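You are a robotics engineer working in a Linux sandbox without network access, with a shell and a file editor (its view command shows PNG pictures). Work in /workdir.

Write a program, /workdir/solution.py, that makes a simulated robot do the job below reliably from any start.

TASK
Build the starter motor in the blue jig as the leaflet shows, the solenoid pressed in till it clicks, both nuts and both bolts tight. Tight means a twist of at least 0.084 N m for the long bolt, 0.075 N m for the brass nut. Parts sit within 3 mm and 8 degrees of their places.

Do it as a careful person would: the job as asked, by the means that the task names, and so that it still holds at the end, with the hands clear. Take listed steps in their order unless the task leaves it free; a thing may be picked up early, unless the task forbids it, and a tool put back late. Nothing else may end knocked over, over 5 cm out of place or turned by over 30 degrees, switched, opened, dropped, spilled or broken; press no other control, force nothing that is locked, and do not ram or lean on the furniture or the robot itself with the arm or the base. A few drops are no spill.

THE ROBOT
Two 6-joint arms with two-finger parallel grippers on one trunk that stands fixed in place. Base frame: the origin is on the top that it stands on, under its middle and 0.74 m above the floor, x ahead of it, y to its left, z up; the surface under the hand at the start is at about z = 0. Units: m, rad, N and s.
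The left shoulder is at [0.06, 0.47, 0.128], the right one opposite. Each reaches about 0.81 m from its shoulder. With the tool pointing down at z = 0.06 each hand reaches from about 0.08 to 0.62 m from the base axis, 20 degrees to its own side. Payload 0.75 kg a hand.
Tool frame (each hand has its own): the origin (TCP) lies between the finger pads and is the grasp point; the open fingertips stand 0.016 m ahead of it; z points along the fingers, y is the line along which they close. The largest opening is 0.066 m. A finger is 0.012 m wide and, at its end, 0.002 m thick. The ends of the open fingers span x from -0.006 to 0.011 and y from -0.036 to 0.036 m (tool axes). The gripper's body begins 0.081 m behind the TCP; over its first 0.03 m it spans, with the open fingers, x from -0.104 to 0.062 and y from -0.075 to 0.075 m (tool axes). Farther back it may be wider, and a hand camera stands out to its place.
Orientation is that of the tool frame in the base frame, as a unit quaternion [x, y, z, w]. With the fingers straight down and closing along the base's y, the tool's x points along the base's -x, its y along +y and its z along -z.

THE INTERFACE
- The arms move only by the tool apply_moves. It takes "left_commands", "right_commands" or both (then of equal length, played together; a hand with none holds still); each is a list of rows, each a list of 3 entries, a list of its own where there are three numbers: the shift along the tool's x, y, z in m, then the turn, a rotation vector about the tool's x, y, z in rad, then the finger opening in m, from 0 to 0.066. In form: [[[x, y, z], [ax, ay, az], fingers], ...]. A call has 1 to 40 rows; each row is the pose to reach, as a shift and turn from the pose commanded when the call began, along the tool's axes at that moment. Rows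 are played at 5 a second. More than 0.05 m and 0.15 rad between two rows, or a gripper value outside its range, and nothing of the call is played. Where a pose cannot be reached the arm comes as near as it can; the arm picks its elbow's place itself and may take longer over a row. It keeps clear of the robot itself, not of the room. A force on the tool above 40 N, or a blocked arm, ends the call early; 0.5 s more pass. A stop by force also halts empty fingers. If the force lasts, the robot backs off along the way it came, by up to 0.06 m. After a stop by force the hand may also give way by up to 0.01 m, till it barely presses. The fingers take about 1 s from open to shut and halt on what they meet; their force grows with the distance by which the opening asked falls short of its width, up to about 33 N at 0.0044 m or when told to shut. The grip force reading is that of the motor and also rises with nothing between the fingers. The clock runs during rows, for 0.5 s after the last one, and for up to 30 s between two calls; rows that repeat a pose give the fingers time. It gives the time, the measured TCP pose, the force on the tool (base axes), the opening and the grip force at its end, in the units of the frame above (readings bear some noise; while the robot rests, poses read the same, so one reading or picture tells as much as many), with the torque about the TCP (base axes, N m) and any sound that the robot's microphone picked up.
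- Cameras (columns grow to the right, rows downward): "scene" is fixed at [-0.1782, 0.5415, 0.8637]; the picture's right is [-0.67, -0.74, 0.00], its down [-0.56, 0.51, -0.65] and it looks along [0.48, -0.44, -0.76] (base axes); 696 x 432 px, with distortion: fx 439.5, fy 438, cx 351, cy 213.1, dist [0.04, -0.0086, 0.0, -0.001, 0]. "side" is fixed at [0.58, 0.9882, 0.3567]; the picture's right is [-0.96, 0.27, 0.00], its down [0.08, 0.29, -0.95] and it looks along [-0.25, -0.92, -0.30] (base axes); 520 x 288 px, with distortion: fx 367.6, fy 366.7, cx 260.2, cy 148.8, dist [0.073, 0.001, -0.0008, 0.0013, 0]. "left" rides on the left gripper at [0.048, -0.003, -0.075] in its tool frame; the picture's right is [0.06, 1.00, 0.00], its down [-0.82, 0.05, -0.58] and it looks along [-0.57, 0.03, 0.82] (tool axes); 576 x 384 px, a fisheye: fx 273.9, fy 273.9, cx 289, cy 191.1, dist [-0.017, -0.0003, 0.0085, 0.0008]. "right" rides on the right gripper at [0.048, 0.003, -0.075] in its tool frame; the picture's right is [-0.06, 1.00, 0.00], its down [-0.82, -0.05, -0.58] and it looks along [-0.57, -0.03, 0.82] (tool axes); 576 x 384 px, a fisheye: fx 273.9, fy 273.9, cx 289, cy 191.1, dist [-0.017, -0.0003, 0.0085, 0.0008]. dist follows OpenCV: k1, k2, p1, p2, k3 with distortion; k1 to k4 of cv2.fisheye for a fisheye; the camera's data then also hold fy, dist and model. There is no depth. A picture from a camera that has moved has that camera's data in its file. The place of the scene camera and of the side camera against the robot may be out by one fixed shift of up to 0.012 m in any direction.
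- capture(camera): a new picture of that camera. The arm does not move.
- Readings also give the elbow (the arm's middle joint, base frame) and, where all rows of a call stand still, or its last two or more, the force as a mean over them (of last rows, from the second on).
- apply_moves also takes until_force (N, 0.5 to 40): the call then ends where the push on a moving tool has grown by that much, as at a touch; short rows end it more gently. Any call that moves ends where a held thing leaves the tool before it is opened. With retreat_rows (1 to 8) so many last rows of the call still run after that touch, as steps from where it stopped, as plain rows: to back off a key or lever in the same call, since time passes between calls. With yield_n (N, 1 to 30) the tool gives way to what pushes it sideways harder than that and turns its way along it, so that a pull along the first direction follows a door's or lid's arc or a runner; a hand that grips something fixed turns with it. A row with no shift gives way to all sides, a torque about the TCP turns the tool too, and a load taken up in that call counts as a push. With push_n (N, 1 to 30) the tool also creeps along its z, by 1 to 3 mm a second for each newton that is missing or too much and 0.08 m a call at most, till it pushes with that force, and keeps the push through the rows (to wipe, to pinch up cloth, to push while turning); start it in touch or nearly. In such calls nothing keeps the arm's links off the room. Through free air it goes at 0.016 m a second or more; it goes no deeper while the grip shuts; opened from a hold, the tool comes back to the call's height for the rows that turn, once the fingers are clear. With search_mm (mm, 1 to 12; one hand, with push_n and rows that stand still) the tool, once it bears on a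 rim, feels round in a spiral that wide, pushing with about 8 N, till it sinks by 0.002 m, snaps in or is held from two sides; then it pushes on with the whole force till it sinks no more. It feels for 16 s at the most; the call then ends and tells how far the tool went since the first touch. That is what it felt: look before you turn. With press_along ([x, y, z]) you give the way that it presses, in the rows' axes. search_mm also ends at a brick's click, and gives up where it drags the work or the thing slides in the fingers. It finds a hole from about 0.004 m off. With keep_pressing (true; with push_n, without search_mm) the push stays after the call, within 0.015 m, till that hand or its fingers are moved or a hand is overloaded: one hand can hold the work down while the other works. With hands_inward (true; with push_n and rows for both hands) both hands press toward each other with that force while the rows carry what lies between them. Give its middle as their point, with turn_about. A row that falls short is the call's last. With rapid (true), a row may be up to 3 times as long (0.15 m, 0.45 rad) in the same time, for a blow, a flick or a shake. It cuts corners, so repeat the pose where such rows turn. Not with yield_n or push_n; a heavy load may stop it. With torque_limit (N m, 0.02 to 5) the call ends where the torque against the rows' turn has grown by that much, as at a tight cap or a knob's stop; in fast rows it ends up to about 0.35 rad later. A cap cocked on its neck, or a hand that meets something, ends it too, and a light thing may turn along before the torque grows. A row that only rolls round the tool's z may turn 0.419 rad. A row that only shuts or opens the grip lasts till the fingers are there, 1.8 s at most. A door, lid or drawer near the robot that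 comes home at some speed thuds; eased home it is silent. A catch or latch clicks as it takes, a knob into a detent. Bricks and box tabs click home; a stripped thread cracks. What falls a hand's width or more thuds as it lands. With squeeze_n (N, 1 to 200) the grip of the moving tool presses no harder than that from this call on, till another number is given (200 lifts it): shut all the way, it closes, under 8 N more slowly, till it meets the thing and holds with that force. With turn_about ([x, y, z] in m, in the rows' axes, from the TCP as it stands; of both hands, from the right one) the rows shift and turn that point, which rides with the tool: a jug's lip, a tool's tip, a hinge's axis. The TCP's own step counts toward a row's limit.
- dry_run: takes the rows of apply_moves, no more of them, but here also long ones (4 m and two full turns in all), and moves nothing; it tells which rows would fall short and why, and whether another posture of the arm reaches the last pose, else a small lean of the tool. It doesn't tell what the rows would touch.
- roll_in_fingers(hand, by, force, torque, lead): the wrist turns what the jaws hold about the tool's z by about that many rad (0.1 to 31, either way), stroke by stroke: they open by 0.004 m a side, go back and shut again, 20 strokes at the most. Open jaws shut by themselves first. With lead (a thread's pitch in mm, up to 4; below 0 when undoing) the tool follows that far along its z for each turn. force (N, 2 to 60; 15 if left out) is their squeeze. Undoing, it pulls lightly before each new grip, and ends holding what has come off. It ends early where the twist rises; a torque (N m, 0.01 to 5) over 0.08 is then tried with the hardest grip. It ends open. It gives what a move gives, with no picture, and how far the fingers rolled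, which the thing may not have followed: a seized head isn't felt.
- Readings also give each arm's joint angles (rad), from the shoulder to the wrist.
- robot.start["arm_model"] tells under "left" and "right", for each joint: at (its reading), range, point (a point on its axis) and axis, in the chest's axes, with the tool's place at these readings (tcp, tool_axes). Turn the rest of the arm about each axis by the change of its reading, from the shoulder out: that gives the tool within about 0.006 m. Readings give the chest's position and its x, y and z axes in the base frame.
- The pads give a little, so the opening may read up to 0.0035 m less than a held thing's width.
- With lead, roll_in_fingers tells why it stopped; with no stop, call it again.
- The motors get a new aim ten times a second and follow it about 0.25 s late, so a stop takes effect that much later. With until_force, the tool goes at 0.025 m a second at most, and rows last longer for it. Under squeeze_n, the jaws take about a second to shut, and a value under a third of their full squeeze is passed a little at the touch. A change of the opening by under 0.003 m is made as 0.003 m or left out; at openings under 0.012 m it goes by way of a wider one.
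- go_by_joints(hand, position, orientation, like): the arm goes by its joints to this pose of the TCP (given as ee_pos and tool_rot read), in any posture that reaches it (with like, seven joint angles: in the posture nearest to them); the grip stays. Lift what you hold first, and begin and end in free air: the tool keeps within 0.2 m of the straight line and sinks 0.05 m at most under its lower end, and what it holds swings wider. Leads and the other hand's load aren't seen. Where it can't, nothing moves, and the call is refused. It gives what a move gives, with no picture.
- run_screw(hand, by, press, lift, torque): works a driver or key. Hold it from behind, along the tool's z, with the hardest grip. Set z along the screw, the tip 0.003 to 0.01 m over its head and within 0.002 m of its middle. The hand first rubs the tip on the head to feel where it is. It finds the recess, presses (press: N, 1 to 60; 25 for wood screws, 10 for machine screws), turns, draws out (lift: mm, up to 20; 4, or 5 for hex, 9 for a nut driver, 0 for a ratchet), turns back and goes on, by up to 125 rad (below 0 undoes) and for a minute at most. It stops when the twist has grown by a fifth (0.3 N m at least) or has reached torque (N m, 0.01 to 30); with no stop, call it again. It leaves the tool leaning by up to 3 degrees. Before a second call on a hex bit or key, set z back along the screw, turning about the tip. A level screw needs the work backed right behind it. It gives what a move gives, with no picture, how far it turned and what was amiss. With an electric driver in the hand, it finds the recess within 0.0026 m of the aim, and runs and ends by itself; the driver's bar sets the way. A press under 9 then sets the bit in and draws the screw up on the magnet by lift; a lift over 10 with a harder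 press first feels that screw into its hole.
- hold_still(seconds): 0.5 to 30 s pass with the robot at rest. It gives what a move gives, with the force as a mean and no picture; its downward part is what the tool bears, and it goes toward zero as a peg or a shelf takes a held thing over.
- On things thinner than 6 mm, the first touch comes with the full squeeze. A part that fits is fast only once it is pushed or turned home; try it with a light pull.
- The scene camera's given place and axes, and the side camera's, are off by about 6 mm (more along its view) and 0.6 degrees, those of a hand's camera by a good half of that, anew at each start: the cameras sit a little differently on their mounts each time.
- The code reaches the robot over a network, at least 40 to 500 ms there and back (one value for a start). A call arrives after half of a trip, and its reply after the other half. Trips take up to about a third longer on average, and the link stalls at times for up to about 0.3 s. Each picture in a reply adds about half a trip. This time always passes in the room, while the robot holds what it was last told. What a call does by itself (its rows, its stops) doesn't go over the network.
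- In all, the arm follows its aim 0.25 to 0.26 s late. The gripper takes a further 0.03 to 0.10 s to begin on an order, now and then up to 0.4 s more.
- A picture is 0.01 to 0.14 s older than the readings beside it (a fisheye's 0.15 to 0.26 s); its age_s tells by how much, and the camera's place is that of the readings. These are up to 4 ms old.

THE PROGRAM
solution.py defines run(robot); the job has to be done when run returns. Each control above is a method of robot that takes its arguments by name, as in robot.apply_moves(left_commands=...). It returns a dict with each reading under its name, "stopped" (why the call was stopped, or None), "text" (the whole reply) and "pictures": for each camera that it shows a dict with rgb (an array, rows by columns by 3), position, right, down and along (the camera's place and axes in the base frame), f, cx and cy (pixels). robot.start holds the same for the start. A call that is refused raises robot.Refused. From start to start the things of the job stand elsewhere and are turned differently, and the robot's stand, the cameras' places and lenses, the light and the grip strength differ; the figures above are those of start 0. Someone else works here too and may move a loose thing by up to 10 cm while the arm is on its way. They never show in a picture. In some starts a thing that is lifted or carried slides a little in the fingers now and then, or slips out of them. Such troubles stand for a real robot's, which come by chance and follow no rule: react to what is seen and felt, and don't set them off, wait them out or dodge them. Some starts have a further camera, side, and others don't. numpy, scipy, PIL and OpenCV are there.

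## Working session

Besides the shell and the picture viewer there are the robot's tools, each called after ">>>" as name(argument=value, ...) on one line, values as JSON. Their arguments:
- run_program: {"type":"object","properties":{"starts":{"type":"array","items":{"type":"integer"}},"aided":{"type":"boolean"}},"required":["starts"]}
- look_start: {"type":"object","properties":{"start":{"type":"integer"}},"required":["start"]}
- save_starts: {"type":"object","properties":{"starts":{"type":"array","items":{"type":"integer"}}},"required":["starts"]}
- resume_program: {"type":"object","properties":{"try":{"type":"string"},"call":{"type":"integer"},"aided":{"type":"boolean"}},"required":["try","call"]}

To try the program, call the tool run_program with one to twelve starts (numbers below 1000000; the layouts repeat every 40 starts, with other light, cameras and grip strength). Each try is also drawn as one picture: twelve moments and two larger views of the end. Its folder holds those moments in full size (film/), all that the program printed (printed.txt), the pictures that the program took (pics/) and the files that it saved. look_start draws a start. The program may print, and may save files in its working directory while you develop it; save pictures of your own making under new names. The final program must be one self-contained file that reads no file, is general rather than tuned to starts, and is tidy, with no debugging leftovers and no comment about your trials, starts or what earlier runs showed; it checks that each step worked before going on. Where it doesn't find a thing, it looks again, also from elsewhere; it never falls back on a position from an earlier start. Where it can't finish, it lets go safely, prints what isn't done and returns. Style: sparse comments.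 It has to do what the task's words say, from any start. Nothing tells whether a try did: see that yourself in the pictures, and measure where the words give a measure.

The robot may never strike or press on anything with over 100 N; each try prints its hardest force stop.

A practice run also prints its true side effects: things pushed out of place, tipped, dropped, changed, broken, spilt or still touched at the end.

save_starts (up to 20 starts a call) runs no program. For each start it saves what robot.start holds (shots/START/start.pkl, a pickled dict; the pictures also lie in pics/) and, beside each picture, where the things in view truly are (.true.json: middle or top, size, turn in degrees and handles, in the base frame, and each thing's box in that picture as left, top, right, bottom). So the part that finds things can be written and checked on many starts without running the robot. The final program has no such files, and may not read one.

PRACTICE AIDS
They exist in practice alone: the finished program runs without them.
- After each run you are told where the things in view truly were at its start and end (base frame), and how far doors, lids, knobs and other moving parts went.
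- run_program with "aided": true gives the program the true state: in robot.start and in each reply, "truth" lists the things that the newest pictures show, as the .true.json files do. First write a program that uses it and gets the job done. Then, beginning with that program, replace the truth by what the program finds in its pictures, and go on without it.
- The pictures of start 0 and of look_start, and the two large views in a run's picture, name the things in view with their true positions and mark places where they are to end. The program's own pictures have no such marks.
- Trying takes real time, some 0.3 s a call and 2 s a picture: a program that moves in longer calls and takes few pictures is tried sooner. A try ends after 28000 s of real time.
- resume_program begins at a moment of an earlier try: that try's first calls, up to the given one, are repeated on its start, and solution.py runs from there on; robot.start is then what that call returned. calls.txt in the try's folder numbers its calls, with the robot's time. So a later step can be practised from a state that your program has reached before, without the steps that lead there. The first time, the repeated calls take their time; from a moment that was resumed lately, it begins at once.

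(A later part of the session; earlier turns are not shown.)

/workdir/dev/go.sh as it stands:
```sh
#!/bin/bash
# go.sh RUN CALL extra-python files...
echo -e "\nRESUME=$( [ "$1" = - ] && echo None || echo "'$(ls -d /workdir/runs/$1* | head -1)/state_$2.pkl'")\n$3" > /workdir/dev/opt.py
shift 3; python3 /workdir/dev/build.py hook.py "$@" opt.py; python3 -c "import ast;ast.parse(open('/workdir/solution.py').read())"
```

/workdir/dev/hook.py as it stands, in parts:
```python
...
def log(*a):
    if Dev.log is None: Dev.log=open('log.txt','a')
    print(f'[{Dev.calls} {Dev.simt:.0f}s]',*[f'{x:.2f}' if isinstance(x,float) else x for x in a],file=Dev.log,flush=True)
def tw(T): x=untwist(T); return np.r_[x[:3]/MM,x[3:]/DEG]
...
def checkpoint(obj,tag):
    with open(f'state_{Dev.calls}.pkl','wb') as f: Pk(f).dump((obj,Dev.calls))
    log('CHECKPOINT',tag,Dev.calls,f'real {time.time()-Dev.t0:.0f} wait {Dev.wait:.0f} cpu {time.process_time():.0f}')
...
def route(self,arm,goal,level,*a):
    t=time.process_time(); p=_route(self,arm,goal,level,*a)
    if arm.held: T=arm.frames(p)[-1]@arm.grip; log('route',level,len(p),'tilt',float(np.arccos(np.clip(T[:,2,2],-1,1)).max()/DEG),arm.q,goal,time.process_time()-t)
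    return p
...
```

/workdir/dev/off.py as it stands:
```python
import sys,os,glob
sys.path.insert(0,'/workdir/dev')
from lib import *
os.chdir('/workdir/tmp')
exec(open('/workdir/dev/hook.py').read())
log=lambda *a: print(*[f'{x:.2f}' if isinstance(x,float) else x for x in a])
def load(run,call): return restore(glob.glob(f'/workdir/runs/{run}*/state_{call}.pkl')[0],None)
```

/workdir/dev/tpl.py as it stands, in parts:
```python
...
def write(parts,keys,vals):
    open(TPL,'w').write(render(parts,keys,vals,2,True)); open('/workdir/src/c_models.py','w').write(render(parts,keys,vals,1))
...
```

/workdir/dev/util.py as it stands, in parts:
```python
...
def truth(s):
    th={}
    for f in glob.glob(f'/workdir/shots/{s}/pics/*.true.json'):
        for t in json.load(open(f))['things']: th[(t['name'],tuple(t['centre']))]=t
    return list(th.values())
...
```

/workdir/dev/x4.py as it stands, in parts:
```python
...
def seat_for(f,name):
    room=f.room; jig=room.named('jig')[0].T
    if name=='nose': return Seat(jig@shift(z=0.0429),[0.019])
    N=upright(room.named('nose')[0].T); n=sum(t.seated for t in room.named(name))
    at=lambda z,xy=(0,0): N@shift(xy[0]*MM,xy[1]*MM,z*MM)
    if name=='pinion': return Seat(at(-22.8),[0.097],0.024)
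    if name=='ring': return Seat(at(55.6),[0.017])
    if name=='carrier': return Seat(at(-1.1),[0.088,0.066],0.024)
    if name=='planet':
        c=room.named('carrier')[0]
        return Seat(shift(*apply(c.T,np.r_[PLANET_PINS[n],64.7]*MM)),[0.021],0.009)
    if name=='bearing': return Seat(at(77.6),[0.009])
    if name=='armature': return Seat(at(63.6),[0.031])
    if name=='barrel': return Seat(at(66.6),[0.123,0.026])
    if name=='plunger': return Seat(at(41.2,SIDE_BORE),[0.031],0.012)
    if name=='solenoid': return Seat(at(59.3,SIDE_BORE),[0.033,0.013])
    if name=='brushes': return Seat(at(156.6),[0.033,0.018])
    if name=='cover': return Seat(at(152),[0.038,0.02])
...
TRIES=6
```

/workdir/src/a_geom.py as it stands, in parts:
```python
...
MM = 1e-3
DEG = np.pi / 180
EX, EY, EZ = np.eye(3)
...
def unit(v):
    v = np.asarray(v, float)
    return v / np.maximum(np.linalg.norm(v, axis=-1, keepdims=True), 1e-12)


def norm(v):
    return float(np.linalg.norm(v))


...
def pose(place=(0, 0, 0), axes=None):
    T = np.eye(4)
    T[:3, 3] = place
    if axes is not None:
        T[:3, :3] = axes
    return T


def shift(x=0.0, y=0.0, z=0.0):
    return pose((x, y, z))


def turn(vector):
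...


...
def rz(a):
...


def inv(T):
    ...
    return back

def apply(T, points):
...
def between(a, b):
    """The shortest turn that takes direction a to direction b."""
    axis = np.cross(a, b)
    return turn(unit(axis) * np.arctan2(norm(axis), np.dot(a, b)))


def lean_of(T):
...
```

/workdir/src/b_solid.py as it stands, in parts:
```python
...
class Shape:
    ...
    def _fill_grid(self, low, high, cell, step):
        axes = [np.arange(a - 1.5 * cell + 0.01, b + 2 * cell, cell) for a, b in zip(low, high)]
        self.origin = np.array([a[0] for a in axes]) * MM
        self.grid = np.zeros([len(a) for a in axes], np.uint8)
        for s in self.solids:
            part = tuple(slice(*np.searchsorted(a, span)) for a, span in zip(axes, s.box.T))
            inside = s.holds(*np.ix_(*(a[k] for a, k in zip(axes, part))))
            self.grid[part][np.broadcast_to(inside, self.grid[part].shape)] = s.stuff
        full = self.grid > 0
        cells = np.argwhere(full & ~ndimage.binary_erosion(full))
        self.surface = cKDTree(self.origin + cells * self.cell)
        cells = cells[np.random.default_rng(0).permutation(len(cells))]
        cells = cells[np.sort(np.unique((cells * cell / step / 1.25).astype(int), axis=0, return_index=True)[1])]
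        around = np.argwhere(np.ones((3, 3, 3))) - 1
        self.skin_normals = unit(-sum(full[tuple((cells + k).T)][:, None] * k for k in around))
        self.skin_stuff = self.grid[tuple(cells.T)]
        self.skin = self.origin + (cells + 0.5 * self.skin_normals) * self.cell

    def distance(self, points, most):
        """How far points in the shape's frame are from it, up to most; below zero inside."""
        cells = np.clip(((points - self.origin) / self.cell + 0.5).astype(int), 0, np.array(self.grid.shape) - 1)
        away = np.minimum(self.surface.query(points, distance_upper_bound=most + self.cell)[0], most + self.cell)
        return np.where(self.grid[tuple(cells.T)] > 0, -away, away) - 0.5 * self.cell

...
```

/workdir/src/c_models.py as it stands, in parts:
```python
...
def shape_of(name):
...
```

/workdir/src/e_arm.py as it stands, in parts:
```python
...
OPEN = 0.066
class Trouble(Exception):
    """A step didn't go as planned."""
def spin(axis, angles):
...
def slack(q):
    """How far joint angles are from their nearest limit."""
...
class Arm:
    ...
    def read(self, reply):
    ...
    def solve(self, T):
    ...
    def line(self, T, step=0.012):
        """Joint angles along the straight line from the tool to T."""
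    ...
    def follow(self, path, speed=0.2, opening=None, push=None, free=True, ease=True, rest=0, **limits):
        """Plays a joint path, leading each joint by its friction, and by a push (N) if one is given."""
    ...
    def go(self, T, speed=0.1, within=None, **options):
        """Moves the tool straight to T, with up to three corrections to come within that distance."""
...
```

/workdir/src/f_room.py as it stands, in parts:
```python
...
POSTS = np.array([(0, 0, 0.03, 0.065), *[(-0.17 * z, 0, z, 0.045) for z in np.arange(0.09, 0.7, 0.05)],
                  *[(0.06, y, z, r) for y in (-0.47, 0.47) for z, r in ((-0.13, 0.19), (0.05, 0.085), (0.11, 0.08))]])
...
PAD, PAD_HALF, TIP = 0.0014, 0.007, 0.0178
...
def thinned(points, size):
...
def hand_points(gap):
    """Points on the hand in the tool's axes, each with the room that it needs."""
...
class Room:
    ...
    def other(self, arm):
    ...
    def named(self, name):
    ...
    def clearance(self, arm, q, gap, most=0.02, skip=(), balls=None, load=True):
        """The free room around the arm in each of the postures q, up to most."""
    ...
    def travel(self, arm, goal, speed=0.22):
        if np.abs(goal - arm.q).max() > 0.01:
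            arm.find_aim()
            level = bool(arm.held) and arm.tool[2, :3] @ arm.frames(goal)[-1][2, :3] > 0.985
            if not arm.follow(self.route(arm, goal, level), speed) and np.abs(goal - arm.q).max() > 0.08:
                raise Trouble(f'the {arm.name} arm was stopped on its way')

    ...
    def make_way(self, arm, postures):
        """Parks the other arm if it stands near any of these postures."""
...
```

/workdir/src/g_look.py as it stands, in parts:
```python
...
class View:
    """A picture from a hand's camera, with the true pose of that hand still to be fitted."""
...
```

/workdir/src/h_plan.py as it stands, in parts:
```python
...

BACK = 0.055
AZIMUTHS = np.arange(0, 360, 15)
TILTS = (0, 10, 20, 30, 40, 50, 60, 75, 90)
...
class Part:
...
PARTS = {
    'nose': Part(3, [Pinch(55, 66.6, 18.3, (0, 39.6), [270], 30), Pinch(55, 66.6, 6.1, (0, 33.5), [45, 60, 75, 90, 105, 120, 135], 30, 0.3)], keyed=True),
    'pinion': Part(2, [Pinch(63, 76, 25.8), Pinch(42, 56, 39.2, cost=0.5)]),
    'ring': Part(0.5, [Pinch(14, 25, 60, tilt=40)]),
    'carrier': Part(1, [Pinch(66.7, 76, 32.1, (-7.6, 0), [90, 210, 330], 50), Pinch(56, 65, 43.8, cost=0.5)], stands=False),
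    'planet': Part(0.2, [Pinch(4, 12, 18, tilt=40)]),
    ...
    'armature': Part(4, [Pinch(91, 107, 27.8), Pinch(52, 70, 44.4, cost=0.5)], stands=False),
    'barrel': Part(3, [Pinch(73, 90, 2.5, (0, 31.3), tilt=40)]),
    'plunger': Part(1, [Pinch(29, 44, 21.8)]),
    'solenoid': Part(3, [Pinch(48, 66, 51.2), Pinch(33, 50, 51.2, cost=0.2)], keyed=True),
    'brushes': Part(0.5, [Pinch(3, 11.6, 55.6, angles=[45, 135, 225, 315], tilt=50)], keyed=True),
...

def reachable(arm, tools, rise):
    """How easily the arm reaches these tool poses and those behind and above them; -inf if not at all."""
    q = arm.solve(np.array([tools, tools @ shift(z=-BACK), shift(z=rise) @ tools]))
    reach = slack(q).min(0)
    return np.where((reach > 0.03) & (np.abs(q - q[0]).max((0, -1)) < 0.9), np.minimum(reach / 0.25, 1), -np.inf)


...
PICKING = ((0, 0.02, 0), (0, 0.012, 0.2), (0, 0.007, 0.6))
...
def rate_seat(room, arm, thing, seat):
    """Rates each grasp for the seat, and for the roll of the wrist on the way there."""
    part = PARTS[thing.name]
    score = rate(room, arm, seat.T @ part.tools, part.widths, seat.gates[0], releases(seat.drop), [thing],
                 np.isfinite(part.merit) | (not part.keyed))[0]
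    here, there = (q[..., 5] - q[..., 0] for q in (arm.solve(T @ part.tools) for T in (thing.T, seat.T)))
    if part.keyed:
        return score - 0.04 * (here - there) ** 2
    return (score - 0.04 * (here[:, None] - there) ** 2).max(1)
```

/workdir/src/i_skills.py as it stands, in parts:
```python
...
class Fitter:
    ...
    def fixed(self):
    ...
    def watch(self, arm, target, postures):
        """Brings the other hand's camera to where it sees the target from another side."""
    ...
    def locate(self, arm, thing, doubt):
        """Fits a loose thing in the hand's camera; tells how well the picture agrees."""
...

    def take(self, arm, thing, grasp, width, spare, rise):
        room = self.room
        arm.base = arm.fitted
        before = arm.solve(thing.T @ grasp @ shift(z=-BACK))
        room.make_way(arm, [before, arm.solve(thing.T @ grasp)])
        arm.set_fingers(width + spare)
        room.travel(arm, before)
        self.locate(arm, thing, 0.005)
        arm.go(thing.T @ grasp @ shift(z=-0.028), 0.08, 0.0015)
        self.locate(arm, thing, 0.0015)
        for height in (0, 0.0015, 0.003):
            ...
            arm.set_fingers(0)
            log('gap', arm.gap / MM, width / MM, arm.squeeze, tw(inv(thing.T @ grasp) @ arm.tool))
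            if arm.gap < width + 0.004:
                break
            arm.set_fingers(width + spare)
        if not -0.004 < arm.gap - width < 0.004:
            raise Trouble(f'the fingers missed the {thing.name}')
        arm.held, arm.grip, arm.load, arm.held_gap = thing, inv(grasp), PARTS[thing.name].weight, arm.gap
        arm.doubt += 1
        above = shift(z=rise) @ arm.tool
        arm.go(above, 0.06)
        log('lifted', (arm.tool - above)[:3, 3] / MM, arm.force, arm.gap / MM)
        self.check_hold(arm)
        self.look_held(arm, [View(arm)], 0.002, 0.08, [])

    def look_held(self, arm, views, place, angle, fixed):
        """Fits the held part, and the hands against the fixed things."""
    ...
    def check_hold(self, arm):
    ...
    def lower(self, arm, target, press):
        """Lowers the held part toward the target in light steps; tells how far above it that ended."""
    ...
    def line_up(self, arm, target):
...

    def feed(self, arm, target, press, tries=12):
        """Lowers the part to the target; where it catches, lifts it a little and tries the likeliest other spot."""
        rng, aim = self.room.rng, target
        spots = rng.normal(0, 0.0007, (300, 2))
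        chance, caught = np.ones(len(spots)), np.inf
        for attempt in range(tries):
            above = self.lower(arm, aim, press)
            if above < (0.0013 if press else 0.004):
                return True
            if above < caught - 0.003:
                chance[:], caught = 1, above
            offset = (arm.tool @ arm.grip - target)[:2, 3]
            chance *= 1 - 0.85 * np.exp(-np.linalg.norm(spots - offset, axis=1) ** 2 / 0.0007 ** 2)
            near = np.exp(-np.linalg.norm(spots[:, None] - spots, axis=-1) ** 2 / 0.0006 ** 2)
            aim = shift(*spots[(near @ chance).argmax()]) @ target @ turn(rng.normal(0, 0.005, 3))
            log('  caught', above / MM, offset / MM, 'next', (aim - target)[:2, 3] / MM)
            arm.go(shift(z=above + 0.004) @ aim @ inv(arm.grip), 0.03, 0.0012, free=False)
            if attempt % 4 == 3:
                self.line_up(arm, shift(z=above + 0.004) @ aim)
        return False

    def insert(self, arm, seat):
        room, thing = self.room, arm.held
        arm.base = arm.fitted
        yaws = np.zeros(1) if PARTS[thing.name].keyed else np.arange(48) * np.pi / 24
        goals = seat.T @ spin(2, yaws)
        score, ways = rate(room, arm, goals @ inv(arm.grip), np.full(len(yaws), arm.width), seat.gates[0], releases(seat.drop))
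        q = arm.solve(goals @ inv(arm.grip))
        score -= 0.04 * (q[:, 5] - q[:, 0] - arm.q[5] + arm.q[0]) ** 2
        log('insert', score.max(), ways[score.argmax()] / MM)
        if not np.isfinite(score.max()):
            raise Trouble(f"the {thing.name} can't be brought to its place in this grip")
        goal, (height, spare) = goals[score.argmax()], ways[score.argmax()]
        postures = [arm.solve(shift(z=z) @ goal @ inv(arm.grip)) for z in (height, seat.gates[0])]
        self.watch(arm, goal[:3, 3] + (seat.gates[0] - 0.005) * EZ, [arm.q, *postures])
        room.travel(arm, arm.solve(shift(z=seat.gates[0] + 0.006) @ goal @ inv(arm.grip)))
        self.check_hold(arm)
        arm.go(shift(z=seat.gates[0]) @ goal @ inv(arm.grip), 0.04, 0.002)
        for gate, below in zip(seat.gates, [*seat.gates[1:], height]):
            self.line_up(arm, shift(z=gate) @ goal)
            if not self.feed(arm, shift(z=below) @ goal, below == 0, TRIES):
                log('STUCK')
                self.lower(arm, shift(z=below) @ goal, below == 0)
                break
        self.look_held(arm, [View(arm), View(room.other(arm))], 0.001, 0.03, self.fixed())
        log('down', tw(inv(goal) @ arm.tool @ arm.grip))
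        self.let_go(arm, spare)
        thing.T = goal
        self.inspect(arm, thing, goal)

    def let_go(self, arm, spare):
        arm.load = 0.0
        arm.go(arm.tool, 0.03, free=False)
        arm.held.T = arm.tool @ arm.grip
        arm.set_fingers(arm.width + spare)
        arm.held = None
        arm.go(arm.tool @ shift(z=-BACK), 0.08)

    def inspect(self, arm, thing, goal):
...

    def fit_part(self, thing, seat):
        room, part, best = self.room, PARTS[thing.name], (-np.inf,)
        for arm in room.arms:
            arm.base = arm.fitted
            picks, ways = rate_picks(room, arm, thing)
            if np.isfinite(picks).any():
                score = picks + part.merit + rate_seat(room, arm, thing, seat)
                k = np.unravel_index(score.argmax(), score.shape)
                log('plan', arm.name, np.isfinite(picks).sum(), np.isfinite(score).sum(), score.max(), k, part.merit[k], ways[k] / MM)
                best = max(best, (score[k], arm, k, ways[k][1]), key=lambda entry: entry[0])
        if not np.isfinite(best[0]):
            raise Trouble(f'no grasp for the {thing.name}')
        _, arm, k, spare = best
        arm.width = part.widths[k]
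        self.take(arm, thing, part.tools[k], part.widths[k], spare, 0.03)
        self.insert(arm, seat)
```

```bash
cd /workdir; cat runs/025*/log.txt | cut -c1-200
```

```text
[369 470s] locate barrel [-0.1 -0.4 -4.5] [3.7 3.2 0.3] tool [-0.5  1.1  2.1 -0.1 -0.1 -0. ] 0.60
[371 472s] locate barrel [-0.1 -0.  -7.2] [-0.  -0.1 -0.1] tool [ 0.  -0.  -0.5  0.1 -0.  -0.2] 0.59
[373 475s] at grasp [-0.3 -0.3  0.7  0.1 -0.1  0.1] [-6.  -2.   0.9]
[374 476s] gap 3.90 2.50 32.80 [ 0.6 -0.1  1.2 -0.   0.1  0.3]
[375 478s] lifted [-0.3  0.  -9.5] [ 1.7  0.2 -9.9] 3.90
[376 478s] held barrel [ 0.7  1.8  0.3 -0.3 -0.2 -2.3] 0.63/0.00 tool [ 0. -0.  0.  0.  0.  0.]
[379 484s] held barrel [ 0.2 -0.  -0.  -0.  -0.1  0. ] 0.62/0.00 tool [0. 0. 0. 0. 0. 0.]
[381 486s] held barrel [ 0.  -0.  -0.1  0.  -0.1  0. ] 0.61/0.00 tool [0. 0. 0. 0. 0. 0.]
[383 489s] held barrel [ 0. -0.  0. -0. -0. -0.] 0.61/0.00 tool [0. 0. 0. 0. 0. 0.]
[383 489s] route True 42 tilt 0.00 [ 0.3  0.4  1.5 -0.4  0.8 -2.3] [ 1.2  0.5  0.7 -0.4  1.6 -2.5] 1.44
[384 492s] at [ 580.8 -358.1   70.8] [  2.2   7.3   4.5 -13.9  -7.3  15.4] [  1.4   0.3 -10. ]
[385 492s] held barrel [ 0.1 -0.1  0.  -0.1 -0.   0. ] 0.59/0.00 tool [0. 0. 0. 0. 0. 0.]
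[386 494s] at [ 564.7 -312.7  131.1] [ 1.3  6.1 -0.4 -6.8  1.7  8.8] [ 1.9  0.9 -8.2]
[387 494s] held barrel [ 0.1 -0.1 -0.1 -0.1 -0.3 -0.2] 0.56/0.00 tool [0. 0. 0. 0. 0. 0.]
[388 496s] at [ 537.3 -243.9  175. ] [-0.1  1.4 -2.9  0.9  1.4  1.7] [ 5.8  3.6 -5.1]
[389 496s] held barrel [-0.1  0.1 -0.   0.1  0.1  0.2] 0.54/0.00 tool [0. 0. 0. 0. 0. 0.]
[390 497s] at [ 483.3 -163.5  219.5] [-0.6  2.4  0.3 -0.2  1.9  2.3] [-2.1 -2.3 -9.1]
[391 497s] held barrel [-0.  -0.  -0.  -0.1  0.  -0. ] 0.53/0.00 tool [0. 0. 0. 0. 0. 0.]
[392 499s] at [411.9 -96.7 263.6] [ 0.9  1.7  3.4 -0.3 -5.7  5.9] [-0.2 -1.7 -8.4]
[393 499s] held barrel [-0.   0.1  0.2 -0.   0.  -0.1] 0.54/0.00 tool [ 0.  0. -0.  0.  0.  0.]
[394 501s] at [366.4 -60.6 264.1] [ -1.8 -15.3   1.7   3.2   0.1 -10.1] [ -3.8  -8.6 -11.9]
[395 501s] held barrel [-0.  -0.  -0.1 -0.   0.   0. ] 0.56/0.00 tool [0. 0. 0. 0. 0. 0.]
[396 502s] at [322.2 -26.4 243.4] [ -0.3 -18.2  15.1  -3.   -5.   -4.9] [ -2.9  -8.9 -11.3]
[397 502s] held barrel [-0.   0.  -0.1  0.   0.   0.1] 0.53/0.00 tool [0. 0. 0. 0. 0. 0.]
```

```bash
cd /workdir; python3 - <<'E'
p='src/h_plan.py'; s=open(p).read()
s=s.replace("BACK = 0.055\n","BACK, HOVER = 0.055, 0.018\n")
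s=s.replace("part.widths, seat.gates[0], releases","part.widths, seat.gates[0] + HOVER, releases")
s=s.replace("'barrel': Part(3,","'barrel': Part(5,")
open(p,'w').write(s)
p='src/i_skills.py'; s=open(p).read()
s=s.replace("arm.width), seat.gates[0], releases","arm.width), seat.gates[0] + HOVER, releases")
s=s.replace("shift(z=seat.gates[0] + 0.006)","shift(z=seat.gates[0] + HOVER)")
s=s.replace("""        self.check_hold(arm)
        self.look_held(arm, [View(arm)], 0.002""","""        self.check_hold(arm)
        weigh(arm, above)
        self.look_held(arm, [View(arm)], 0.002""")
open(p,'w').write(s)
p='src/f_room.py'; s=open(p).read()
s=s.replace("""            if not arm.follow(self.route(arm, goal, level), speed) and np.abs(goal - arm.q).max() > 0.08:
                raise Trouble(f'the {arm.name} arm was stopped on its way')""","""            path = self.route(arm, goal, level)
            for piece in np.array_split(path, 2 if arm.held and len(path) > 12 else 1):
                if not arm.follow(piece, speed) and np.abs(piece[-1] - arm.q).max() > 0.08:
                    raise Trouble(f'the {arm.name} arm was stopped on its way')""")
open(p,'w').write(s)
p='dev/hook.py'; s=open(p).read()
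s+='''
WEIGH=True
def weigh(arm,T):
    if not WEIGH or PARTS[arm.held.name].weight<1: return
    fs=[]
    for z in (0.03,0.0,0.03,0.0): arm.go(shift(z=z)@T,0.06); fs.append(arm.force[2])
    log('weigh',arm.held.name,np.array(fs),np.mean(fs))
'''
open(p,'w').write(s)
E
dev/go.sh 022 366 "STOP=11" x4.py
```

```text
(no output)
```

>>> resume_program(try="022_start10", call=366, aided=true)

```text
start 10: the program ran to its end; ended at 603 s after 116 calls; force stops 0; side effects: none; picture: runs/026_start10/film.png
truly, at the start (base frame, m): nose casting middle [0.315, 0.212, 0.035], turned -102.0 degrees; pinion clutch middle [0.567, 0.224, 0.038], turned -176.0 degrees; ring gear middle [0.583, 0.362, 0.013], turned -61.0 degrees; planet carrier middle [0.252, 0.357, 0.038], turned 127.0 degrees; planet gear middle [0.239, 0.086, 0.006], turned -24.0 degrees; planet gear middle [0.184, 0.111, 0.006], turned 162.0 degrees; planet gear middle [0.206, 0.251, 0.006], turned 96.0 degrees; bearing plate middle [0.442, 0.015, 0.005], turned 166.0 degrees; armature middle [0.472, 0.42, 0.06], turned -100.0 degrees; magnet barrel middle [0.583, -0.402, 0.045], turned 69.0 degrees; solenoid plunger middle [0.224, -0.331, 0.022], turned -32.0 degrees; brush plate middle [0.252, -0.21, 0.016], turned -154.0 degrees; brush cover middle [0.19, -0.082, 0.02], turned -88.0 degrees; new solenoid middle [0.398, -0.414, 0.026], turned 106.0 degrees; long bolt middle [0.478, -0.195, 0.071], turned -111.0 degrees; long bolt middle [0.463, -0.236, 0.071], turned -111.0 degrees
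truly, at the end (base frame, m): nose casting middle [0.323, -0.044, 0.079], turned -90.0 degrees; ring gear middle [0.325, -0.029, 0.111], turned 91.0 degrees; armature middle [0.325, -0.03, 0.167], turned -72.0 degrees; magnet barrel middle [0.325, -0.029, 0.155], turned 128.0 degrees; solenoid plunger middle [0.325, -0.093, 0.106], turned -34.0 degrees; brush plate middle [0.252, -0.21, 0.016], turned -154.0 degrees; brush cover middle [0.19, -0.082, 0.02], turned -88.0 degrees; new solenoid middle [0.398, -0.414, 0.026], turned 106.0 degrees; long bolt middle [0.478, -0.195, 0.071], turned -111.0 degrees; long bolt middle [0.463, -0.236, 0.071], turned -111.0 degrees; brass nut middle [0.294, -0.411, 0.005], turned 99.0 degrees; brass nut middle [0.324, 0.073, 0.005], turned 23.0 degrees; square block middle [0.296, -0.234, 0.012], turned -101.0 degrees; bolt block middle [0.471, -0.216, 0.021], turned -111.0 degrees; starter leaflet middle [0.644, -0.034, 0.133], turned -89.0 degrees; shaft block middle [0.48, 0.24, 0.021], turned -90.0 degrees
```

```bash
cd /workdir; cat runs/026*/log.txt | cut -c1-200
```

```text
[366 0s] CHECKPOINT barrel 366 real 1 wait 0 cpu 1
[366 0s] plan right 270 103 2.93 (np.int64(19), np.int64(16)) -0.60 [ 0. 20.]
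[369 471s] locate barrel [-0.  -0.7 -6.5] [3.7 3.5 0.5] tool [-0.9  1.2  2.8 -0.  -0.2 -0. ] 0.63
[372 473s] locate barrel [-0.1  0.1 -6.5] [-0.1 -0.  -0.1] tool [ 0.3  0.2 -0.5  0.1  0.  -0.1] 0.64
[374 476s] at grasp [ 0.4 -0.5 -0.2 -0.1  0.1  0.3] [-1.8 -0.2 -1.8]
[375 477s] gap 3.40 2.50 33.20 [ 2.4 -1.  -0.1  0.4  0.5  0.3]
[376 479s] lifted [ 2.1 -0.9 -4.5] [  2.9   0.8 -10.7] 3.40
[380 485s] weigh barrel [-10.1  -1.1 -10.4  -2.6] -6.05
[381 485s] held barrel [ 1.1  1.1 -2.2  0.1 -0.3 -0.9] 0.61/0.00 tool [ 0. -0.  0.  0.  0.  0.]
[381 485s] insert 1.54 [0. 6.]
[383 491s] route True 39 tilt 0.00 [ 0.3  0.3  1.5 -0.4  0.8 -2.3] [ 1.2  0.4  0.8 -0.3  1.5 -2.7] 0.73
[389 500s] held barrel [-0.2  0.1 -0.3  0.2 -0.   0.2] 0.51/0.67 0.69/0.57 tool [ 2.2  3.6 -1.1  0.3 -0.1  0.1]
[389 500s]   gate [-2.4 -1.6  1.3] [ 0.6 -0.2  0.3]
[395 504s] held barrel [ 0.2 -0.5  0.1 -0.5 -0.1 -0. ] 0.53/0.66 0.70/0.56 tool [-0.1  0.3 -0.1  0.1 -0.1  0. ]
[395 504s]   gate [ 0.  -1.1  1.4] [-0.5 -0.2 -0.1]
[400 510s]   lower 86.44 [ 1.2  0.9 -2.3] [ 4.8 13.4  1.5] 3.40
[401 511s]   lower 73.62 [ 0.2  0.7 -2.4] [ 4.6 12.9  0.1] 3.40
[402 513s]   lower 59.32 [-0.4  0.2 -2.3] [ 3.8 10.9 -1.2] 3.40
[403 514s]   lower 45.59 [ 0.2  1.  -2.3] [ 4.6 12.1 -1.2] 3.40
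[404 516s]   lower 32.49 [-0.1 -0.  -2.7] [ 3.7 11.2 -2.8] 3.40
[405 517s]   lower 19.89 [ 0.6 -0.6 -1.9] [ 4.4 11.  -1.4] 3.40
[406 518s]   lower 8.99 [ 1.1 -0.1  0.3] [ 3.8  9.9 -2.6] 3.40
[407 520s]   lower 0.00 [ 0.8 -0.5  1.5] [ 3.4  8.  -2.1] 3.40
[409 520s] held barrel [ 0.4  0.3  0.1  0.3 -0.3  0.4] 0.48/0.65 0.62/0.55 tool [-1.1  0.7  0.6  0.4  0.4  0.7]
[409 520s]   gate [-0.  -0.1  0.2] [ 0.2 -0.9 -0.1]
[414 525s]   lower 16.25 [ 0.9 -0.3 -0.5] [ 1.   1.2 -1.8] 3.40
[415 526s]   lower 7.89 [0.4 0.4 0.9] [ 1.4  0.3 -1.6] 3.40
[416 528s]   lower 0.00 [1.6 1.7 1.5] [-0.6  0.8  8.7] 3.40
[416 528s]   caught 1.45 [1.6 1.7] next [-0.  -0.2]
[418 530s]   lower 0.00 [1.5 1.6 1.8] [-0.9  0.1  9.4] 3.40
[418 530s]   caught 1.77 [1.4 1.4] next [-0.  -0.2]
[423 536s]   lower 0.00 [1.2 0.8 1.9] [-2.2  0.   7.3] 3.40
[423 536s]   caught 1.87 [1.2 0.7] next [-0.1 -0.2]
[425 539s]   lower 0.00 [0.9 1.  1.3] [-1.4  0.9  4.9] 3.40
[425 539s]   caught 1.34 [0.8 0.8] next [-0.1 -0.2]
[431 543s] held barrel [ 0.2  0.2 -1.   0.4 -0.1  0.4] 0.48/0.66 0.61/0.59 tool [ 0.3 -0.6 -0.6 -0.2 -0.3  0.1]
[431 543s]   gate [0.5 0.4 1.4] [ 0.5 -0.   0.3]
[435 547s]   lower 0.00 [0.6 1.5 1. ] [-1.3  1.   8.2] 3.40
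[437 547s] held barrel [-0.6  0.4 -0.1  0.2  0.4 -0. ] 0.43/0.65 0.60/0.58 tool [ 0.1  0.2 -0.2 -0.   0.1  0.3]
[437 547s] down [ 0.5 -0.5  1.  -0.1 -0.6  0.1]
[442 552s] inspect barrel [ 0.5 -0.   1.8  0.2 -0.7  0.9] 0.50 0.64
[442 552s] TRUTH [([0.325, -0.029, 0.155], 128.0, 0)]
[442 552s] CHECKPOINT plunger 442 real 130 wait 125 cpu 5
[442 552s] plan right 215 215 3.75 (np.int64(8), np.int64(8)) -0.00 [ 0. 20.]
[445 560s] locate plunger [ 0.  -0.7 -1.3] [-5.1  2.9 -0.4] tool [ 1.3 -0.7 -2.5 -0.1  0.1 -0. ] 0.49
[449 564s] locate plunger [-0.6  0.7  1.2] [-0.1 -0.4  0.1] tool [-0.1 -0.1  0.8  0.2 -0.2  0. ] 0.45
[452 568s] at grasp [-0.2  0.2  0.1 -0.1 -0.2  0.2] [-3.  -1.6  2.2]
[455 571s] gap 21.00 21.80 30.80 [ 0.  -0.2  0.5 -0.3 -0.1  0.2]
[456 573s] lifted [-0.3 -0.1  0.8] [ 0.8  0.6 -6.5] 21.00
[460 579s] weigh plunger [-5.3  2.1 -4.6  1.4] -1.60
[461 579s] held plunger [ 0.3  0.4  1.5  0.5 -0.4 -1.7] 0.60/0.00 tool [0. 0. 0. 0. 0. 0.]
[461 579s] insert 1.75 [3. 6.]
[463 586s] route True 44 tilt 0.00 [ 0.8 -0.3  2.5 -0.   1.  -0.8] [ 1.   0.4  1.2 -0.   1.5 -0.5] 0.14
[468 591s] held plunger [ 0.2 -0.4  0.7 -0.1 -0.  -0.8] 0.65/0.73 0.49/0.57 tool [ 0.9 -1.6 -1.  -0.5 -0.4  0.2]
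[468 591s]   gate [ 1.2 -0.6  1.5] [-0.1  0.8 -1. ]
[473 596s]   lower 19.69 [-0.3  0.3 -2.7] [ 0.  -0.1  0.5] 21.00
[474 598s]   lower 8.50 [ 0.2  0.6 -1. ] [-0.2  0.4  1.6] 21.00
[475 599s]   lower 0.00 [-0.1  0.4 -2. ] [-0.6 -0.1  1. ] 21.00
[477 599s] held plunger [ 0.2 -0.4  0.1 -1.1 -0.1 -0.2] 0.66/0.77 0.47/0.56 tool [ 0.1 -0.1  0.1 -0.   0.1 -0.2]
[477 599s] down [-0.  -0.2  1.  -1.3 -0.1  0.1]
[482 603s] inspect plunger [ 0.2 -0.1 -0.2 -0.2 -0.3  0.1] 0.70 0.53
[482 603s] TRUTH [([0.325, -0.093, 0.106], -34.0, 0)]
[482 603s] CHECKPOINT end 482 real 166 wait 157 cpu 9
```

```bash
cd /workdir; python3 - <<'E'
p='src/b_solid.py'; s=open(p).read()
s=s.replace("""        cells = np.argwhere(full & ~ndimage.binary_erosion(full))
""","""        self.centre = self.origin + np.array(ndimage.center_of_mass(full)) * self.cell
        cells = np.argwhere(full & ~ndimage.binary_erosion(full))
""")
s=s.replace("""    def distance(self, points, most):""","""    def resting(self, up):
        \"\"\"The pose, over the origin, in which it comes to rest if set down with this side up.\"\"\"
        rng, arms = np.random.default_rng(0), self.centre - self.points[self.crease]
        for size in [0.002] * 2 + [0.02] * 50 + [0.004] * 8:
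            ups = unit(np.r_[[up], up + rng.normal(0, size, (12, 3))])
            heights = (arms @ ups.T).max(0)
            heights[0] -= 0.002 * size
            up = ups[heights.argmin()]
        return shift(z=heights.min()) @ between(up, EZ) @ pose(-self.centre)

    def distance(self, points, most):""")
open(p,'w').write(s)
p='src/a_geom.py'; s=open(p).read()
s=s.replace("""    return turn(unit(axis) * np.arctan2(norm(axis), np.dot(a, b)))""","""    return turn(unit(axis + 1e-9 * EX) * np.arctan2(norm(axis), np.dot(a, b)))""")
open(p,'w').write(s)
E
cat > tmp/t.py <<'E'
exec(open('/workdir/dev/off.py').read())
rng=np.random.default_rng(1)
for n in PARTS:
    sh=shape_of(n); t0=time.time(); out=[]
    for up in [EZ,-EZ,*unit(rng.normal(0,1,(10,3)))]:
        T=sh.resting(up); out.append((round(lean_of(T)/DEG),round(apply(T,sh.centre)[2]/MM)))
    print(n,sh.centre/MM,out[:2],sorted(set(out[2:])),round((time.time()-t0)/12,3))
E
python3 tmp/t.py
```

```text
nose [15.  -0.9 36.9] [(0, 37), (177, 32)] [(0, 37), (32, 36), (38, 37), (80, 40), (81, 48), (177, 32)] 0.005
pinion [ 0.   0.  43.3] [(0, 43), (180, 33)] [(94, 19), (180, 33)] 0.002
ring [0.  0.  9.5] [(0, 9), (180, 16)] [(0, 9), (90, 30), (180, 16)] 0.003
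carrier [ 0.   0.  48.2] [(0, 48), (180, 28)] [(75, 18), (137, 27), (180, 28)] 0.002
planet [0.  0.  6.1] [(0, 6), (180, 6)] [(0, 6), (90, 10), (121, 12), (180, 6)] 0.001
bearing [0.  0.  2.4] [(0, 2), (180, 8)] [(0, 2), (19, 11), (180, 8)] 0.002
armature [-0.  -0.  59.4] [(0, 59), (180, 61)] [(81, 20)] 0.002
barrel [-0.1 -0.1 45.2] [(0, 45), (180, 45)] [(0, 45), (90, 33), (180, 45)] 0.003
plunger [-0.  -0.  21.9] [(0, 22), (180, 22)] [(90, 11)] 0.002
solenoid [-0.  -0.  40.9] [(0, 41), (180, 56)] [(90, 26)] 0.003
brushes [5.8 1.  3.9] [(9, 10), (175, 11)] [(9, 10), (165, 14), (172, 13), (174, 12), (175, 11)] 0.003
cover [-3.7 -0.8 18.9] [(0, 19), (180, 19)] [(0, 19), (67, 35), (90, 32), (90, 38), (151, 19), (180, 19)] 0.003
nut [0.  0.  3.4] [(0, 3), (180, 6)] [(0, 3), (104, 7), (105, 7), (107, 7), (109, 7), (110, 7), (180, 6)] 0.002
bolt [-0.  -0.  80.5] [(79, 18), (180, 54)] [(88, 5)] 0.002
```

```bash
cd /workdir; sed -i 's/\[0.02\] \* 50/[0.02] * 90/' src/b_solid.py; python3 - <<'E'
import sys; sys.path.insert(0,'dev')
from util import *
import collections
d=collections.defaultdict(list)
for s in range(40):
    for t in truth(s):
        if t['tilt']>2 or t['foot_top_z'][0]>0.006: d[t['name']].append((s,t['tilt'],round(t['centre'][2]*1000)))
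for k,v in d.items(): print(k,[x for x in v if not (k=='brush plate' and x[1]==8) and not (k=='new solenoid' and x[1] in(90,91) and x[2] in (26,25,27))])
E
```

```text
brush plate [(4, 12, 12), (10, 38, 16), (16, 11, 12), (19, 10, 11), (30, 30, 19), (39, 7, 10)]
new solenoid []
armature [(7, 90, 22), (26, 90, 22), (28, 90, 22), (32, 90, 23), (34, 90, 23), (38, 90, 22)]
pinion clutch [(11, 90, 20), (24, 90, 19), (27, 90, 20), (37, 90, 19), (38, 90, 19)]
planet carrier [(23, 75, 15), (24, 75, 15)]
```

```bash
cd /workdir; sed -i 's/self.centre - self.points\[self.crease\]/self.centre - self.points/' src/b_solid.py; python3 tmp/t.py | cut -c1-170
python3 - <<'E'
p='/workdir/src/h_plan.py'; s=open(p).read()
a=s.index("def reachable")
s=s[:a]+'''PICKING = ((0, 0.02, 0), (0, 0.012, 0.2), (0, 0.007, 0.6), (0.003, 0.012, 1.0), (0.005, 0.012, 1.5))
LIFT = 0.03
REGRASP = 1.5
ANCHORS = [(0.19, 0), *[(x, side * y) for x, y in ((0.2, 0.16), (0.36, 0.2), (0.32, 0.34), (0.46, 0.1), (0.48, 0.33))
                        for side in (1, -1)]]


class Seat:
    """Where a part goes: its pose, the heights at which to line it up, and how far it may slide home alone."""

    def __init__(self, T, gates, drop=0.0, slop=0.0025):
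        self.T, self.gates, self.slop = T, gates, slop
        self.ways = [(height, 0.006, height / 0.012) for height in np.arange(0, drop + 1e-6, 0.003)]


def reachable(arm, tools, rise):
    """How easily the arm reaches these tool poses and those behind and above them: 0 at best, -inf if not at all."""
    q = arm.solve(np.array([tools, tools @ shift(z=-BACK), shift(z=rise) @ tools]))
    reach = slack(q).min(0)
    return np.where((reach > 0.03) & (np.abs(q - q[0]).max((0, -1)) < 0.9), np.minimum(reach / 0.25 - 1, 0), -np.inf)


def rate(room, arm, tools, widths, rise, ways, skip=(), wanted=True):
    """Rates tool poses, each with the best of the (height, spare opening, cost) ways that leave the hand room."""
    score = np.where(wanted, reachable(arm, tools, rise), -np.inf)
    roomy, chosen = np.full(score.shape, -np.inf), np.zeros((*score.shape, 2))
    for height, spare, cost in ways:
        for width in np.unique(widths):
            k = np.isfinite(score) & (widths == width) & (roomy < -cost)
            if k.any():
                free = np.full(k.sum(), 0.004)
                for back in (0, 0.015, 0.035, BACK):
                    live = free > 0
                    if live.any():
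                        q = arm.solve(shift(z=height) @ tools[k][live] @ shift(z=-back))
                        free[live] = np.minimum(free[live], room.clearance(
                            arm, q, min(width + spare, OPEN), 0.004, skip, np.zeros((0, 4)), load=False))
                merit = np.where(free > 0.0003, free / 0.004 - 1 - cost, -np.inf)
                chosen[k] = np.where((merit > roomy[k])[:, None], (height, spare), chosen[k])
                roomy[k] = np.maximum(roomy[k], merit)
    return score + roomy, chosen


def swing(thing, T, tools):
    """The cost of the part's weight turning it about the fingers' closing line."""
    lever = apply(T, thing.shape.centre) - (tools @ (PAD, 0, 0.01, 1))[..., :3]
    return (PARTS[thing.name].weight * (np.cross(lever, EZ) * tools[..., :3, 1]).sum(-1) / 0.06) ** 2


def roll_of(q):
    return q[..., 5] - q[..., 0]


def free_spots(room, thing, radius):
    """Places on the bench with room for the part, from one side to the other."""
    grid = np.stack(np.meshgrid(np.arange(0.14, 0.6, 0.01), np.arange(-0.45, 0.46, 0.01)), -1).reshape(-1, 2)
    taken = np.concatenate([apply(t.T, t.shape.skin[:400])[:, :2] for t in room.things if t is not thing])
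    free = np.minimum(cKDTree(taken).query(grid)[0],
                      (np.linalg.norm(grid[:, None] - POSTS[:, :2], axis=-1) - POSTS[:, 3]).min(1)) - radius
    merit = np.where(free > 0.015, np.minimum(free, 0.07), -1) - 0.35 * np.linalg.norm(grid - np.array(ANCHORS)[:, None], axis=-1)
    return thinned(grid[merit.argmax(1)], 0.05)


class Plan:
    """The ways to bring a part to its seat: at once, or by setting it down to take it anew."""

    def __init__(self, room, thing, seat):
        self.room, self.thing, self.seat, self.part = room, thing, seat, PARTS[thing.name]
        for arm in room.arms:
            arm.base = arm.fitted
        self.seats = np.array([rate(room, arm, seat.T @ self.part.tools, self.part.widths, seat.gates[0] + HOVER, seat.ways,
                                    [thing], np.isfinite(self.part.merit) | (not self.part.keyed))[0] for arm in room.arms])
        self.seat_rolls = np.array([roll_of(arm.solve(seat.T @ self.part.tools)) for arm in room.arms])
        self.rests = None

    def grasps(self, T, wanted=True):
        """Rates every grasp of both arms for the part at this pose."""
        part, was = self.part, self.thing.T
        self.thing.T, held = T, [arm.held for arm in self.room.arms]
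        for arm in self.room.arms:
            arm.held = None
        scores, ways = zip(*(rate(self.room, arm, T @ part.tools, part.widths, LIFT, PICKING,
                                  wanted=np.isfinite(part.merit) & wanted) for arm in self.room.arms))
        for arm, thing in zip(self.room.arms, held):
            arm.held = thing
        self.thing.T = was
        return np.array(scores) - swing(self.thing, T, T @ part.tools), np.array(ways)

    def straight_in(self, T):
        """Rates every grasp for the way from this pose to the seat."""
        rolls = np.array([roll_of(arm.solve(T @ self.part.tools)) for arm in self.room.arms])
        if self.part.keyed:
            return self.part.merit + self.seats - 0.04 * (rolls - self.seat_rolls) ** 2
        return self.part.merit + (self.seats[:, None] - 0.04 * (rolls[:, :, None] - self.seat_rolls[:, None]) ** 2).max(2)

    def lay_out(self):
        """Lists poses in which to set the part down, and rates grasps there by reach alone."""
        thing, part, shape = self.thing, self.part, self.thing.shape
        attitudes = [shape.resting(EZ)] * part.stands
        for up in (thing.T[2, :3], unit(thing.T[2, :3] * [1, 1, 0] + 1e-3 * EX)):
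            rest = shape.resting(up)
            if 1 < lean_of(rest) < 2.4 and len(attitudes) == part.stands:
                attitudes.append(rest)
        self.rests, tables = [], []
        for rest in attitudes:
            tools = rest @ part.tools
            lowest = np.array([[(hand_points(width + 0.012)[0] @ T[2, :3]).min() + T[2, 3] for T, width in zip(*row)]
                               for row in zip(tools, part.widths)])
            k = np.isfinite(part.merit) & (lowest > -0.003)
            radius = np.linalg.norm(apply(rest, shape.skin)[:, :2], axis=1).max()
            for spot in free_spots(self.room, thing, radius):
                for yaw in np.arange(12) * np.pi / 6:
                    T, table = shift(*spot) @ rz(yaw), np.full((2, *k.shape), -np.inf, 'f4')
                    table[:, k] = [reachable(arm, T @ tools[k], LIFT) - swing(thing, rest, tools[k]) for arm in self.room.arms]
                    self.rests.append(T @ rest)
                    tables.append(table)
        self.rests, self.tables = np.array(self.rests), np.array(tables)
        self.checked = np.zeros(len(tables), bool)
        self.last_leg = np.array([(table + self.straight_in(T)).max() for T, table in zip(self.rests, tables)])

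    def best_rest(self, arrival):
        """The best pose to set the part down in, given the rating of the way to each; with its rating."""
        if self.rests is None:
            self.lay_out()
        for _ in range(12):
            onward = (self.tables + self.last_leg[:, None, None, None]).max(0) + self.part.merit - REGRASP
            score = arrival() + np.maximum(self.last_leg, (self.tables + onward).max((1, 2, 3))) - REGRASP
            n = score.argmax()
            if self.checked[n] or not np.isfinite(score[n]):
                return n, score[n]
            self.tables[n], self.checked[n] = self.grasps(self.rests[n], np.isfinite(self.tables[n]).any(0))[0], True
            self.last_leg[n] = (self.tables[n] + self.straight_in(self.rests[n])).max()
        score = np.where(self.checked, score, -np.inf)
        return score.argmax(), score.max()

    def pick(self):
        """The arm, the grasp, its (height, spare opening), and whether it leads straight to the seat."""
        picks, ways = self.grasps(self.thing.T)
        score, direct = picks + self.straight_in(self.thing.T), True
        if score.max() < -REGRASP - 1 and np.isfinite(picks).any():
            n, worth = self.best_rest(lambda: (self.tables + picks + self.part.merit).max((1, 2, 3)))
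            if worth > score.max():
                score, direct = picks + self.part.merit + self.tables[n], False
        if not np.isfinite(score.max()):
            raise Trouble(f'no grasp was found for the {self.thing.name}')
        side, *k = np.unravel_index(score.argmax(), score.shape)
        log('plan', self.room.arms[side].name, k, direct, score.max(), self.part.merit[tuple(k)], ways[side][tuple(k)] / MM)
        return self.room.arms[side], tuple(k), ways[side][tuple(k)], direct

    def reach_with(self, arm, goals, rise, ways):
        """Rates these poses of the held part for the grip that the arm has on it."""
        tools = goals @ inv(arm.grip)
        score, chosen = rate(self.room, arm, tools, np.full(len(goals), arm.width), rise, ways)
        return score - 0.04 * (roll_of(arm.solve(tools)) - roll_of(arm.q)) ** 2, chosen

    def goal_at_seat(self, arm):
        """The pose in the seat and its (height, spare opening) for the present grip, if there is one."""
        goals = self.seat.T @ spin(2, np.zeros(1) if self.part.keyed else np.arange(48) * np.pi / 24)
        score, ways = self.reach_with(arm, goals, self.seat.gates[0] + HOVER / 2, self.seat.ways)
        log('insert', score.max(), ways[score.argmax()] / MM)
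        return (goals[score.argmax()], ways[score.argmax()]) if np.isfinite(score.max()) else None

    def goal_on_bench(self, arm):
        if self.rests is None:
            self.lay_out()
        arrival, ways = self.reach_with(arm, self.rests, LIFT, [(0, 0.012, 0), (0, 0.006, 0.3), (0.004, 0.006, 1.5)])
        n, worth = self.best_rest(lambda: arrival)
        n = n if np.isfinite(worth) else arrival.argmax()
        log('rest', worth, tw(self.rests[n]), self.last_leg[n], self.checked.sum())
        if not np.isfinite(arrival[n]):
            raise Trouble(f'no place was found to set the {self.thing.name} down')
        return self.rests[n], ways[n]
'''
s=s.replace("'solenoid': Part(3,","'solenoid': Part(3,")
open(p,'w').write(s)

p='/workdir/src/i_skills.py'; s=open(p).read()
a=s.index("    def insert(self"); b=s.index("    def let_go")
s=s[:a]+'''    def insert(self, arm, seat, goal, height, spare):
        room, thing = self.room, arm.held
        postures = [arm.solve(shift(z=z) @ goal @ inv(arm.grip)) for z in (height, seat.gates[0])]
        self.watch(arm, goal[:3, 3] + (seat.gates[0] - 0.005) * EZ, [arm.q, *postures])
        room.travel(arm, arm.solve(shift(z=seat.gates[0] + HOVER) @ goal @ inv(arm.grip)))
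        self.check_hold(arm)
        arm.go(shift(z=seat.gates[0]) @ goal @ inv(arm.grip), 0.04, 0.002)
        for gate, below in zip(seat.gates, [*seat.gates[1:], height]):
            self.line_up(arm, shift(z=gate) @ goal)
            if not self.feed(arm, shift(z=below) @ goal, below == 0, seat.slop, TRIES):
                log('STUCK')
                self.lower(arm, shift(z=below) @ goal, below == 0)
                break
        self.look_held(arm, [View(arm), View(room.other(arm))], 0.001, 0.03, self.fixed())
        log('down', tw(inv(goal) @ arm.tool @ arm.grip))
        if PAUSE: return
        self.let_go(arm, spare)
        thing.T = goal
        self.inspect(arm, thing, goal)

    def set_down(self, arm, plan):
        room, thing = self.room, arm.held
        for _ in range(3):
            goal, (height, spare) = plan.goal_on_bench(arm)
            above = arm.solve(shift(z=LIFT) @ goal @ inv(arm.grip))
            room.make_way(arm, [above, arm.solve(goal @ inv(arm.grip))])
            room.travel(arm, above)
            self.check_hold(arm)
            self.look_held(arm, [View(arm)], 0.002, 0.08, [])
            if np.isfinite(reachable(arm, goal @ inv(arm.grip), 0.01)):
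                break
        arm.go(shift(z=0.012) @ goal @ inv(arm.grip), 0.05, 0.002)
        self.lower(arm, shift(z=height) @ goal, height == 0)
        self.let_go(arm, spare)
        thing.T = goal
        self.locate(arm, thing, 0.003)

'''+s[b:]
a=s.index("    def fit_part")
s=s[:a]+'''    def fit_part(self, thing, seat):
        for _ in range(4):
            plan = Plan(self.room, thing, seat)
            arm, k, (height, spare), direct = plan.pick()
            self.take(arm, thing, plan.part.tools[k], plan.part.widths[k], height, spare)
            arm.base = arm.fitted
            if direct and (goal := plan.goal_at_seat(arm)):
                return self.insert(arm, seat, goal[0], *goal[1])
            self.set_down(arm, plan)
            checkpoint(self, 'staged')
            if STAGE_ONLY: raise Trouble('staged')
'''
s=s.replace("def feed(self, arm, target, press, tries=12):","def feed(self, arm, target, press, slop, tries=12):").replace("if above < (0.0013 if press else 0.004):","if above < (slop if press else 0.004):")
s=s.replace("def take(self, arm, thing, grasp, width, spare, rise):\n        room = self.room\n","def take(self, arm, thing, grasp, width, height, spare):\n        room, grasp = self.room, inv(thing.T) @ shift(z=height) @ thing.T @ grasp\n")
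s=s.replace("above = shift(z=rise) @ arm.tool","above = shift(z=LIFT) @ arm.tool").replace("arm.doubt += 1\n","arm.width, arm.doubt = width, arm.doubt + 1\n")
open(p,'w').write(s)
p='/workdir/dev/x4.py'; s=open(p).read()
s=s.replace("Seat(at(77.6),[0.009])","Seat(at(77.6),[0.009],slop=0.0015)").replace("at(66.6),[0.123","at(67.6),[0.122")
s+="PAUSE=STAGE_ONLY=False\n"
open(p,'w').write(s)
E
cat > tmp/t.py <<'E'
exec(open('/workdir/dev/off.py').read()); exec(open('/workdir/dev/x4.py').read())
f=load('026',482); room=f.room
for n in ('solenoid','brushes','cover'):
    th=room.named(n)[0]; t0=time.time(); plan=Plan(room,th,seat_for(f,n)); print(n,np.isfinite(plan.seats).sum((1,2)),plan.seats.max((1,2)),time.time()-t0)
    try: arm,k,way,direct=plan.pick()
    except Trouble as e: print(e)
    print(time.time()-t0)
    if not direct:
        arm.held=th; arm.grip=inv(plan.part.tools[k]); arm.width=plan.part.widths[k]; arm.q=arm.solve(th.T@plan.part.tools[k]); plan.goal_on_bench(arm); arm.held=None; print(time.time()-t0)
    th.T=seat_for(f,n).T
E
python3 tmp/t.py
```

```text
nose [15.  -0.9 36.9] [(0, 37), (177, 32)] [(0, 37), (32, 36), (33, 37), (80, 40), (81, 48), (177, 32)] 0.016
pinion [ 0.   0.  43.3] [(0, 43), (180, 33)] [(90, 20), (180, 33)] 0.012
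ring [0.  0.  9.5] [(0, 9), (180, 16)] [(0, 9), (90, 30), (180, 16)] 0.007
carrier [ 0.   0.  48.2] [(0, 48), (180, 28)] [(75, 18), (137, 27), (180, 28)] 0.016
planet [0.  0.  6.1] [(0, 6), (180, 6)] [(0, 6), (90, 10), (121, 12), (180, 6)] 0.004
bearing [0.  0.  2.4] [(0, 2), (180, 8)] [(0, 2), (180, 8)] 0.004
armature [-0.  -0.  59.4] [(0, 59), (180, 61)] [(90, 22)] 0.016
barrel [-0.1 -0.1 45.2] [(0, 45), (180, 45)] [(0, 45), (90, 33), (180, 45)] 0.011
plunger [-0.  -0.  21.9] [(0, 22), (180, 22)] [(90, 11)] 0.008
solenoid [-0.  -0.  40.9] [(0, 41), (180, 56)] [(90, 26)] 0.016
brushes [5.8 1.  3.9] [(9, 10), (175, 11)] [(9, 10), (175, 11)] 0.009
cover [-3.7 -0.8 18.9] [(0, 19), (180, 19)] [(0, 19), (67, 35), (90, 32), (90, 38), (151, 19), (180, 19)] 0.01
nut [0.  0.  3.4] [(0, 3), (180, 6)] [(0, 3), (104, 7), (105, 7), (107, 7), (109, 7), (110, 7), (180, 6)] 0.003
bolt [-0.  -0.  80.5] [(88, 5), (180, 54)] [(88, 5)] 0.02
solenoid [  0 180] [-inf   0.] 1.248828411102295Traceback (most recent call last):
  File "/workdir/tmp/t.py", line 5, in <module>
    try: arm,k,way,direct=plan.pick()
                          ~~~~~~~~~^^
  File "/workdir/src/h_plan.py", line 200, in pick
    log('plan', self.room.arms[side].name, k, direct, score.max(), self.part.merit[tuple(k)], ways[side][tuple(k)] / MM)
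    ^^^
NameError: name 'log' is not defined
```

```bash
cd /workdir; sed -i "s/^from lib import \*/exec(open('\/workdir\/dev\/lib.py').read())/" dev/off.py; python3 tmp/t.py
```

```text
solenoid [  0 180] [-inf   0.] 1.2090036869049072
plan right [np.int64(13), np.int64(8)] True -0.33 -0.00 [ 0. 20.]
2.1756632328033447
brushes [ 7 18] [-0.6 -0.6] 0.05239462852478027
no grasp was found for the brushes
0.10098767280578613
cover [39 78] [0. 0.] 0.19937634468078613
plan right [np.int64(10), np.int64(3)] True -0.78 -0.40 [ 0. 20.]
2.6167283058166504
```

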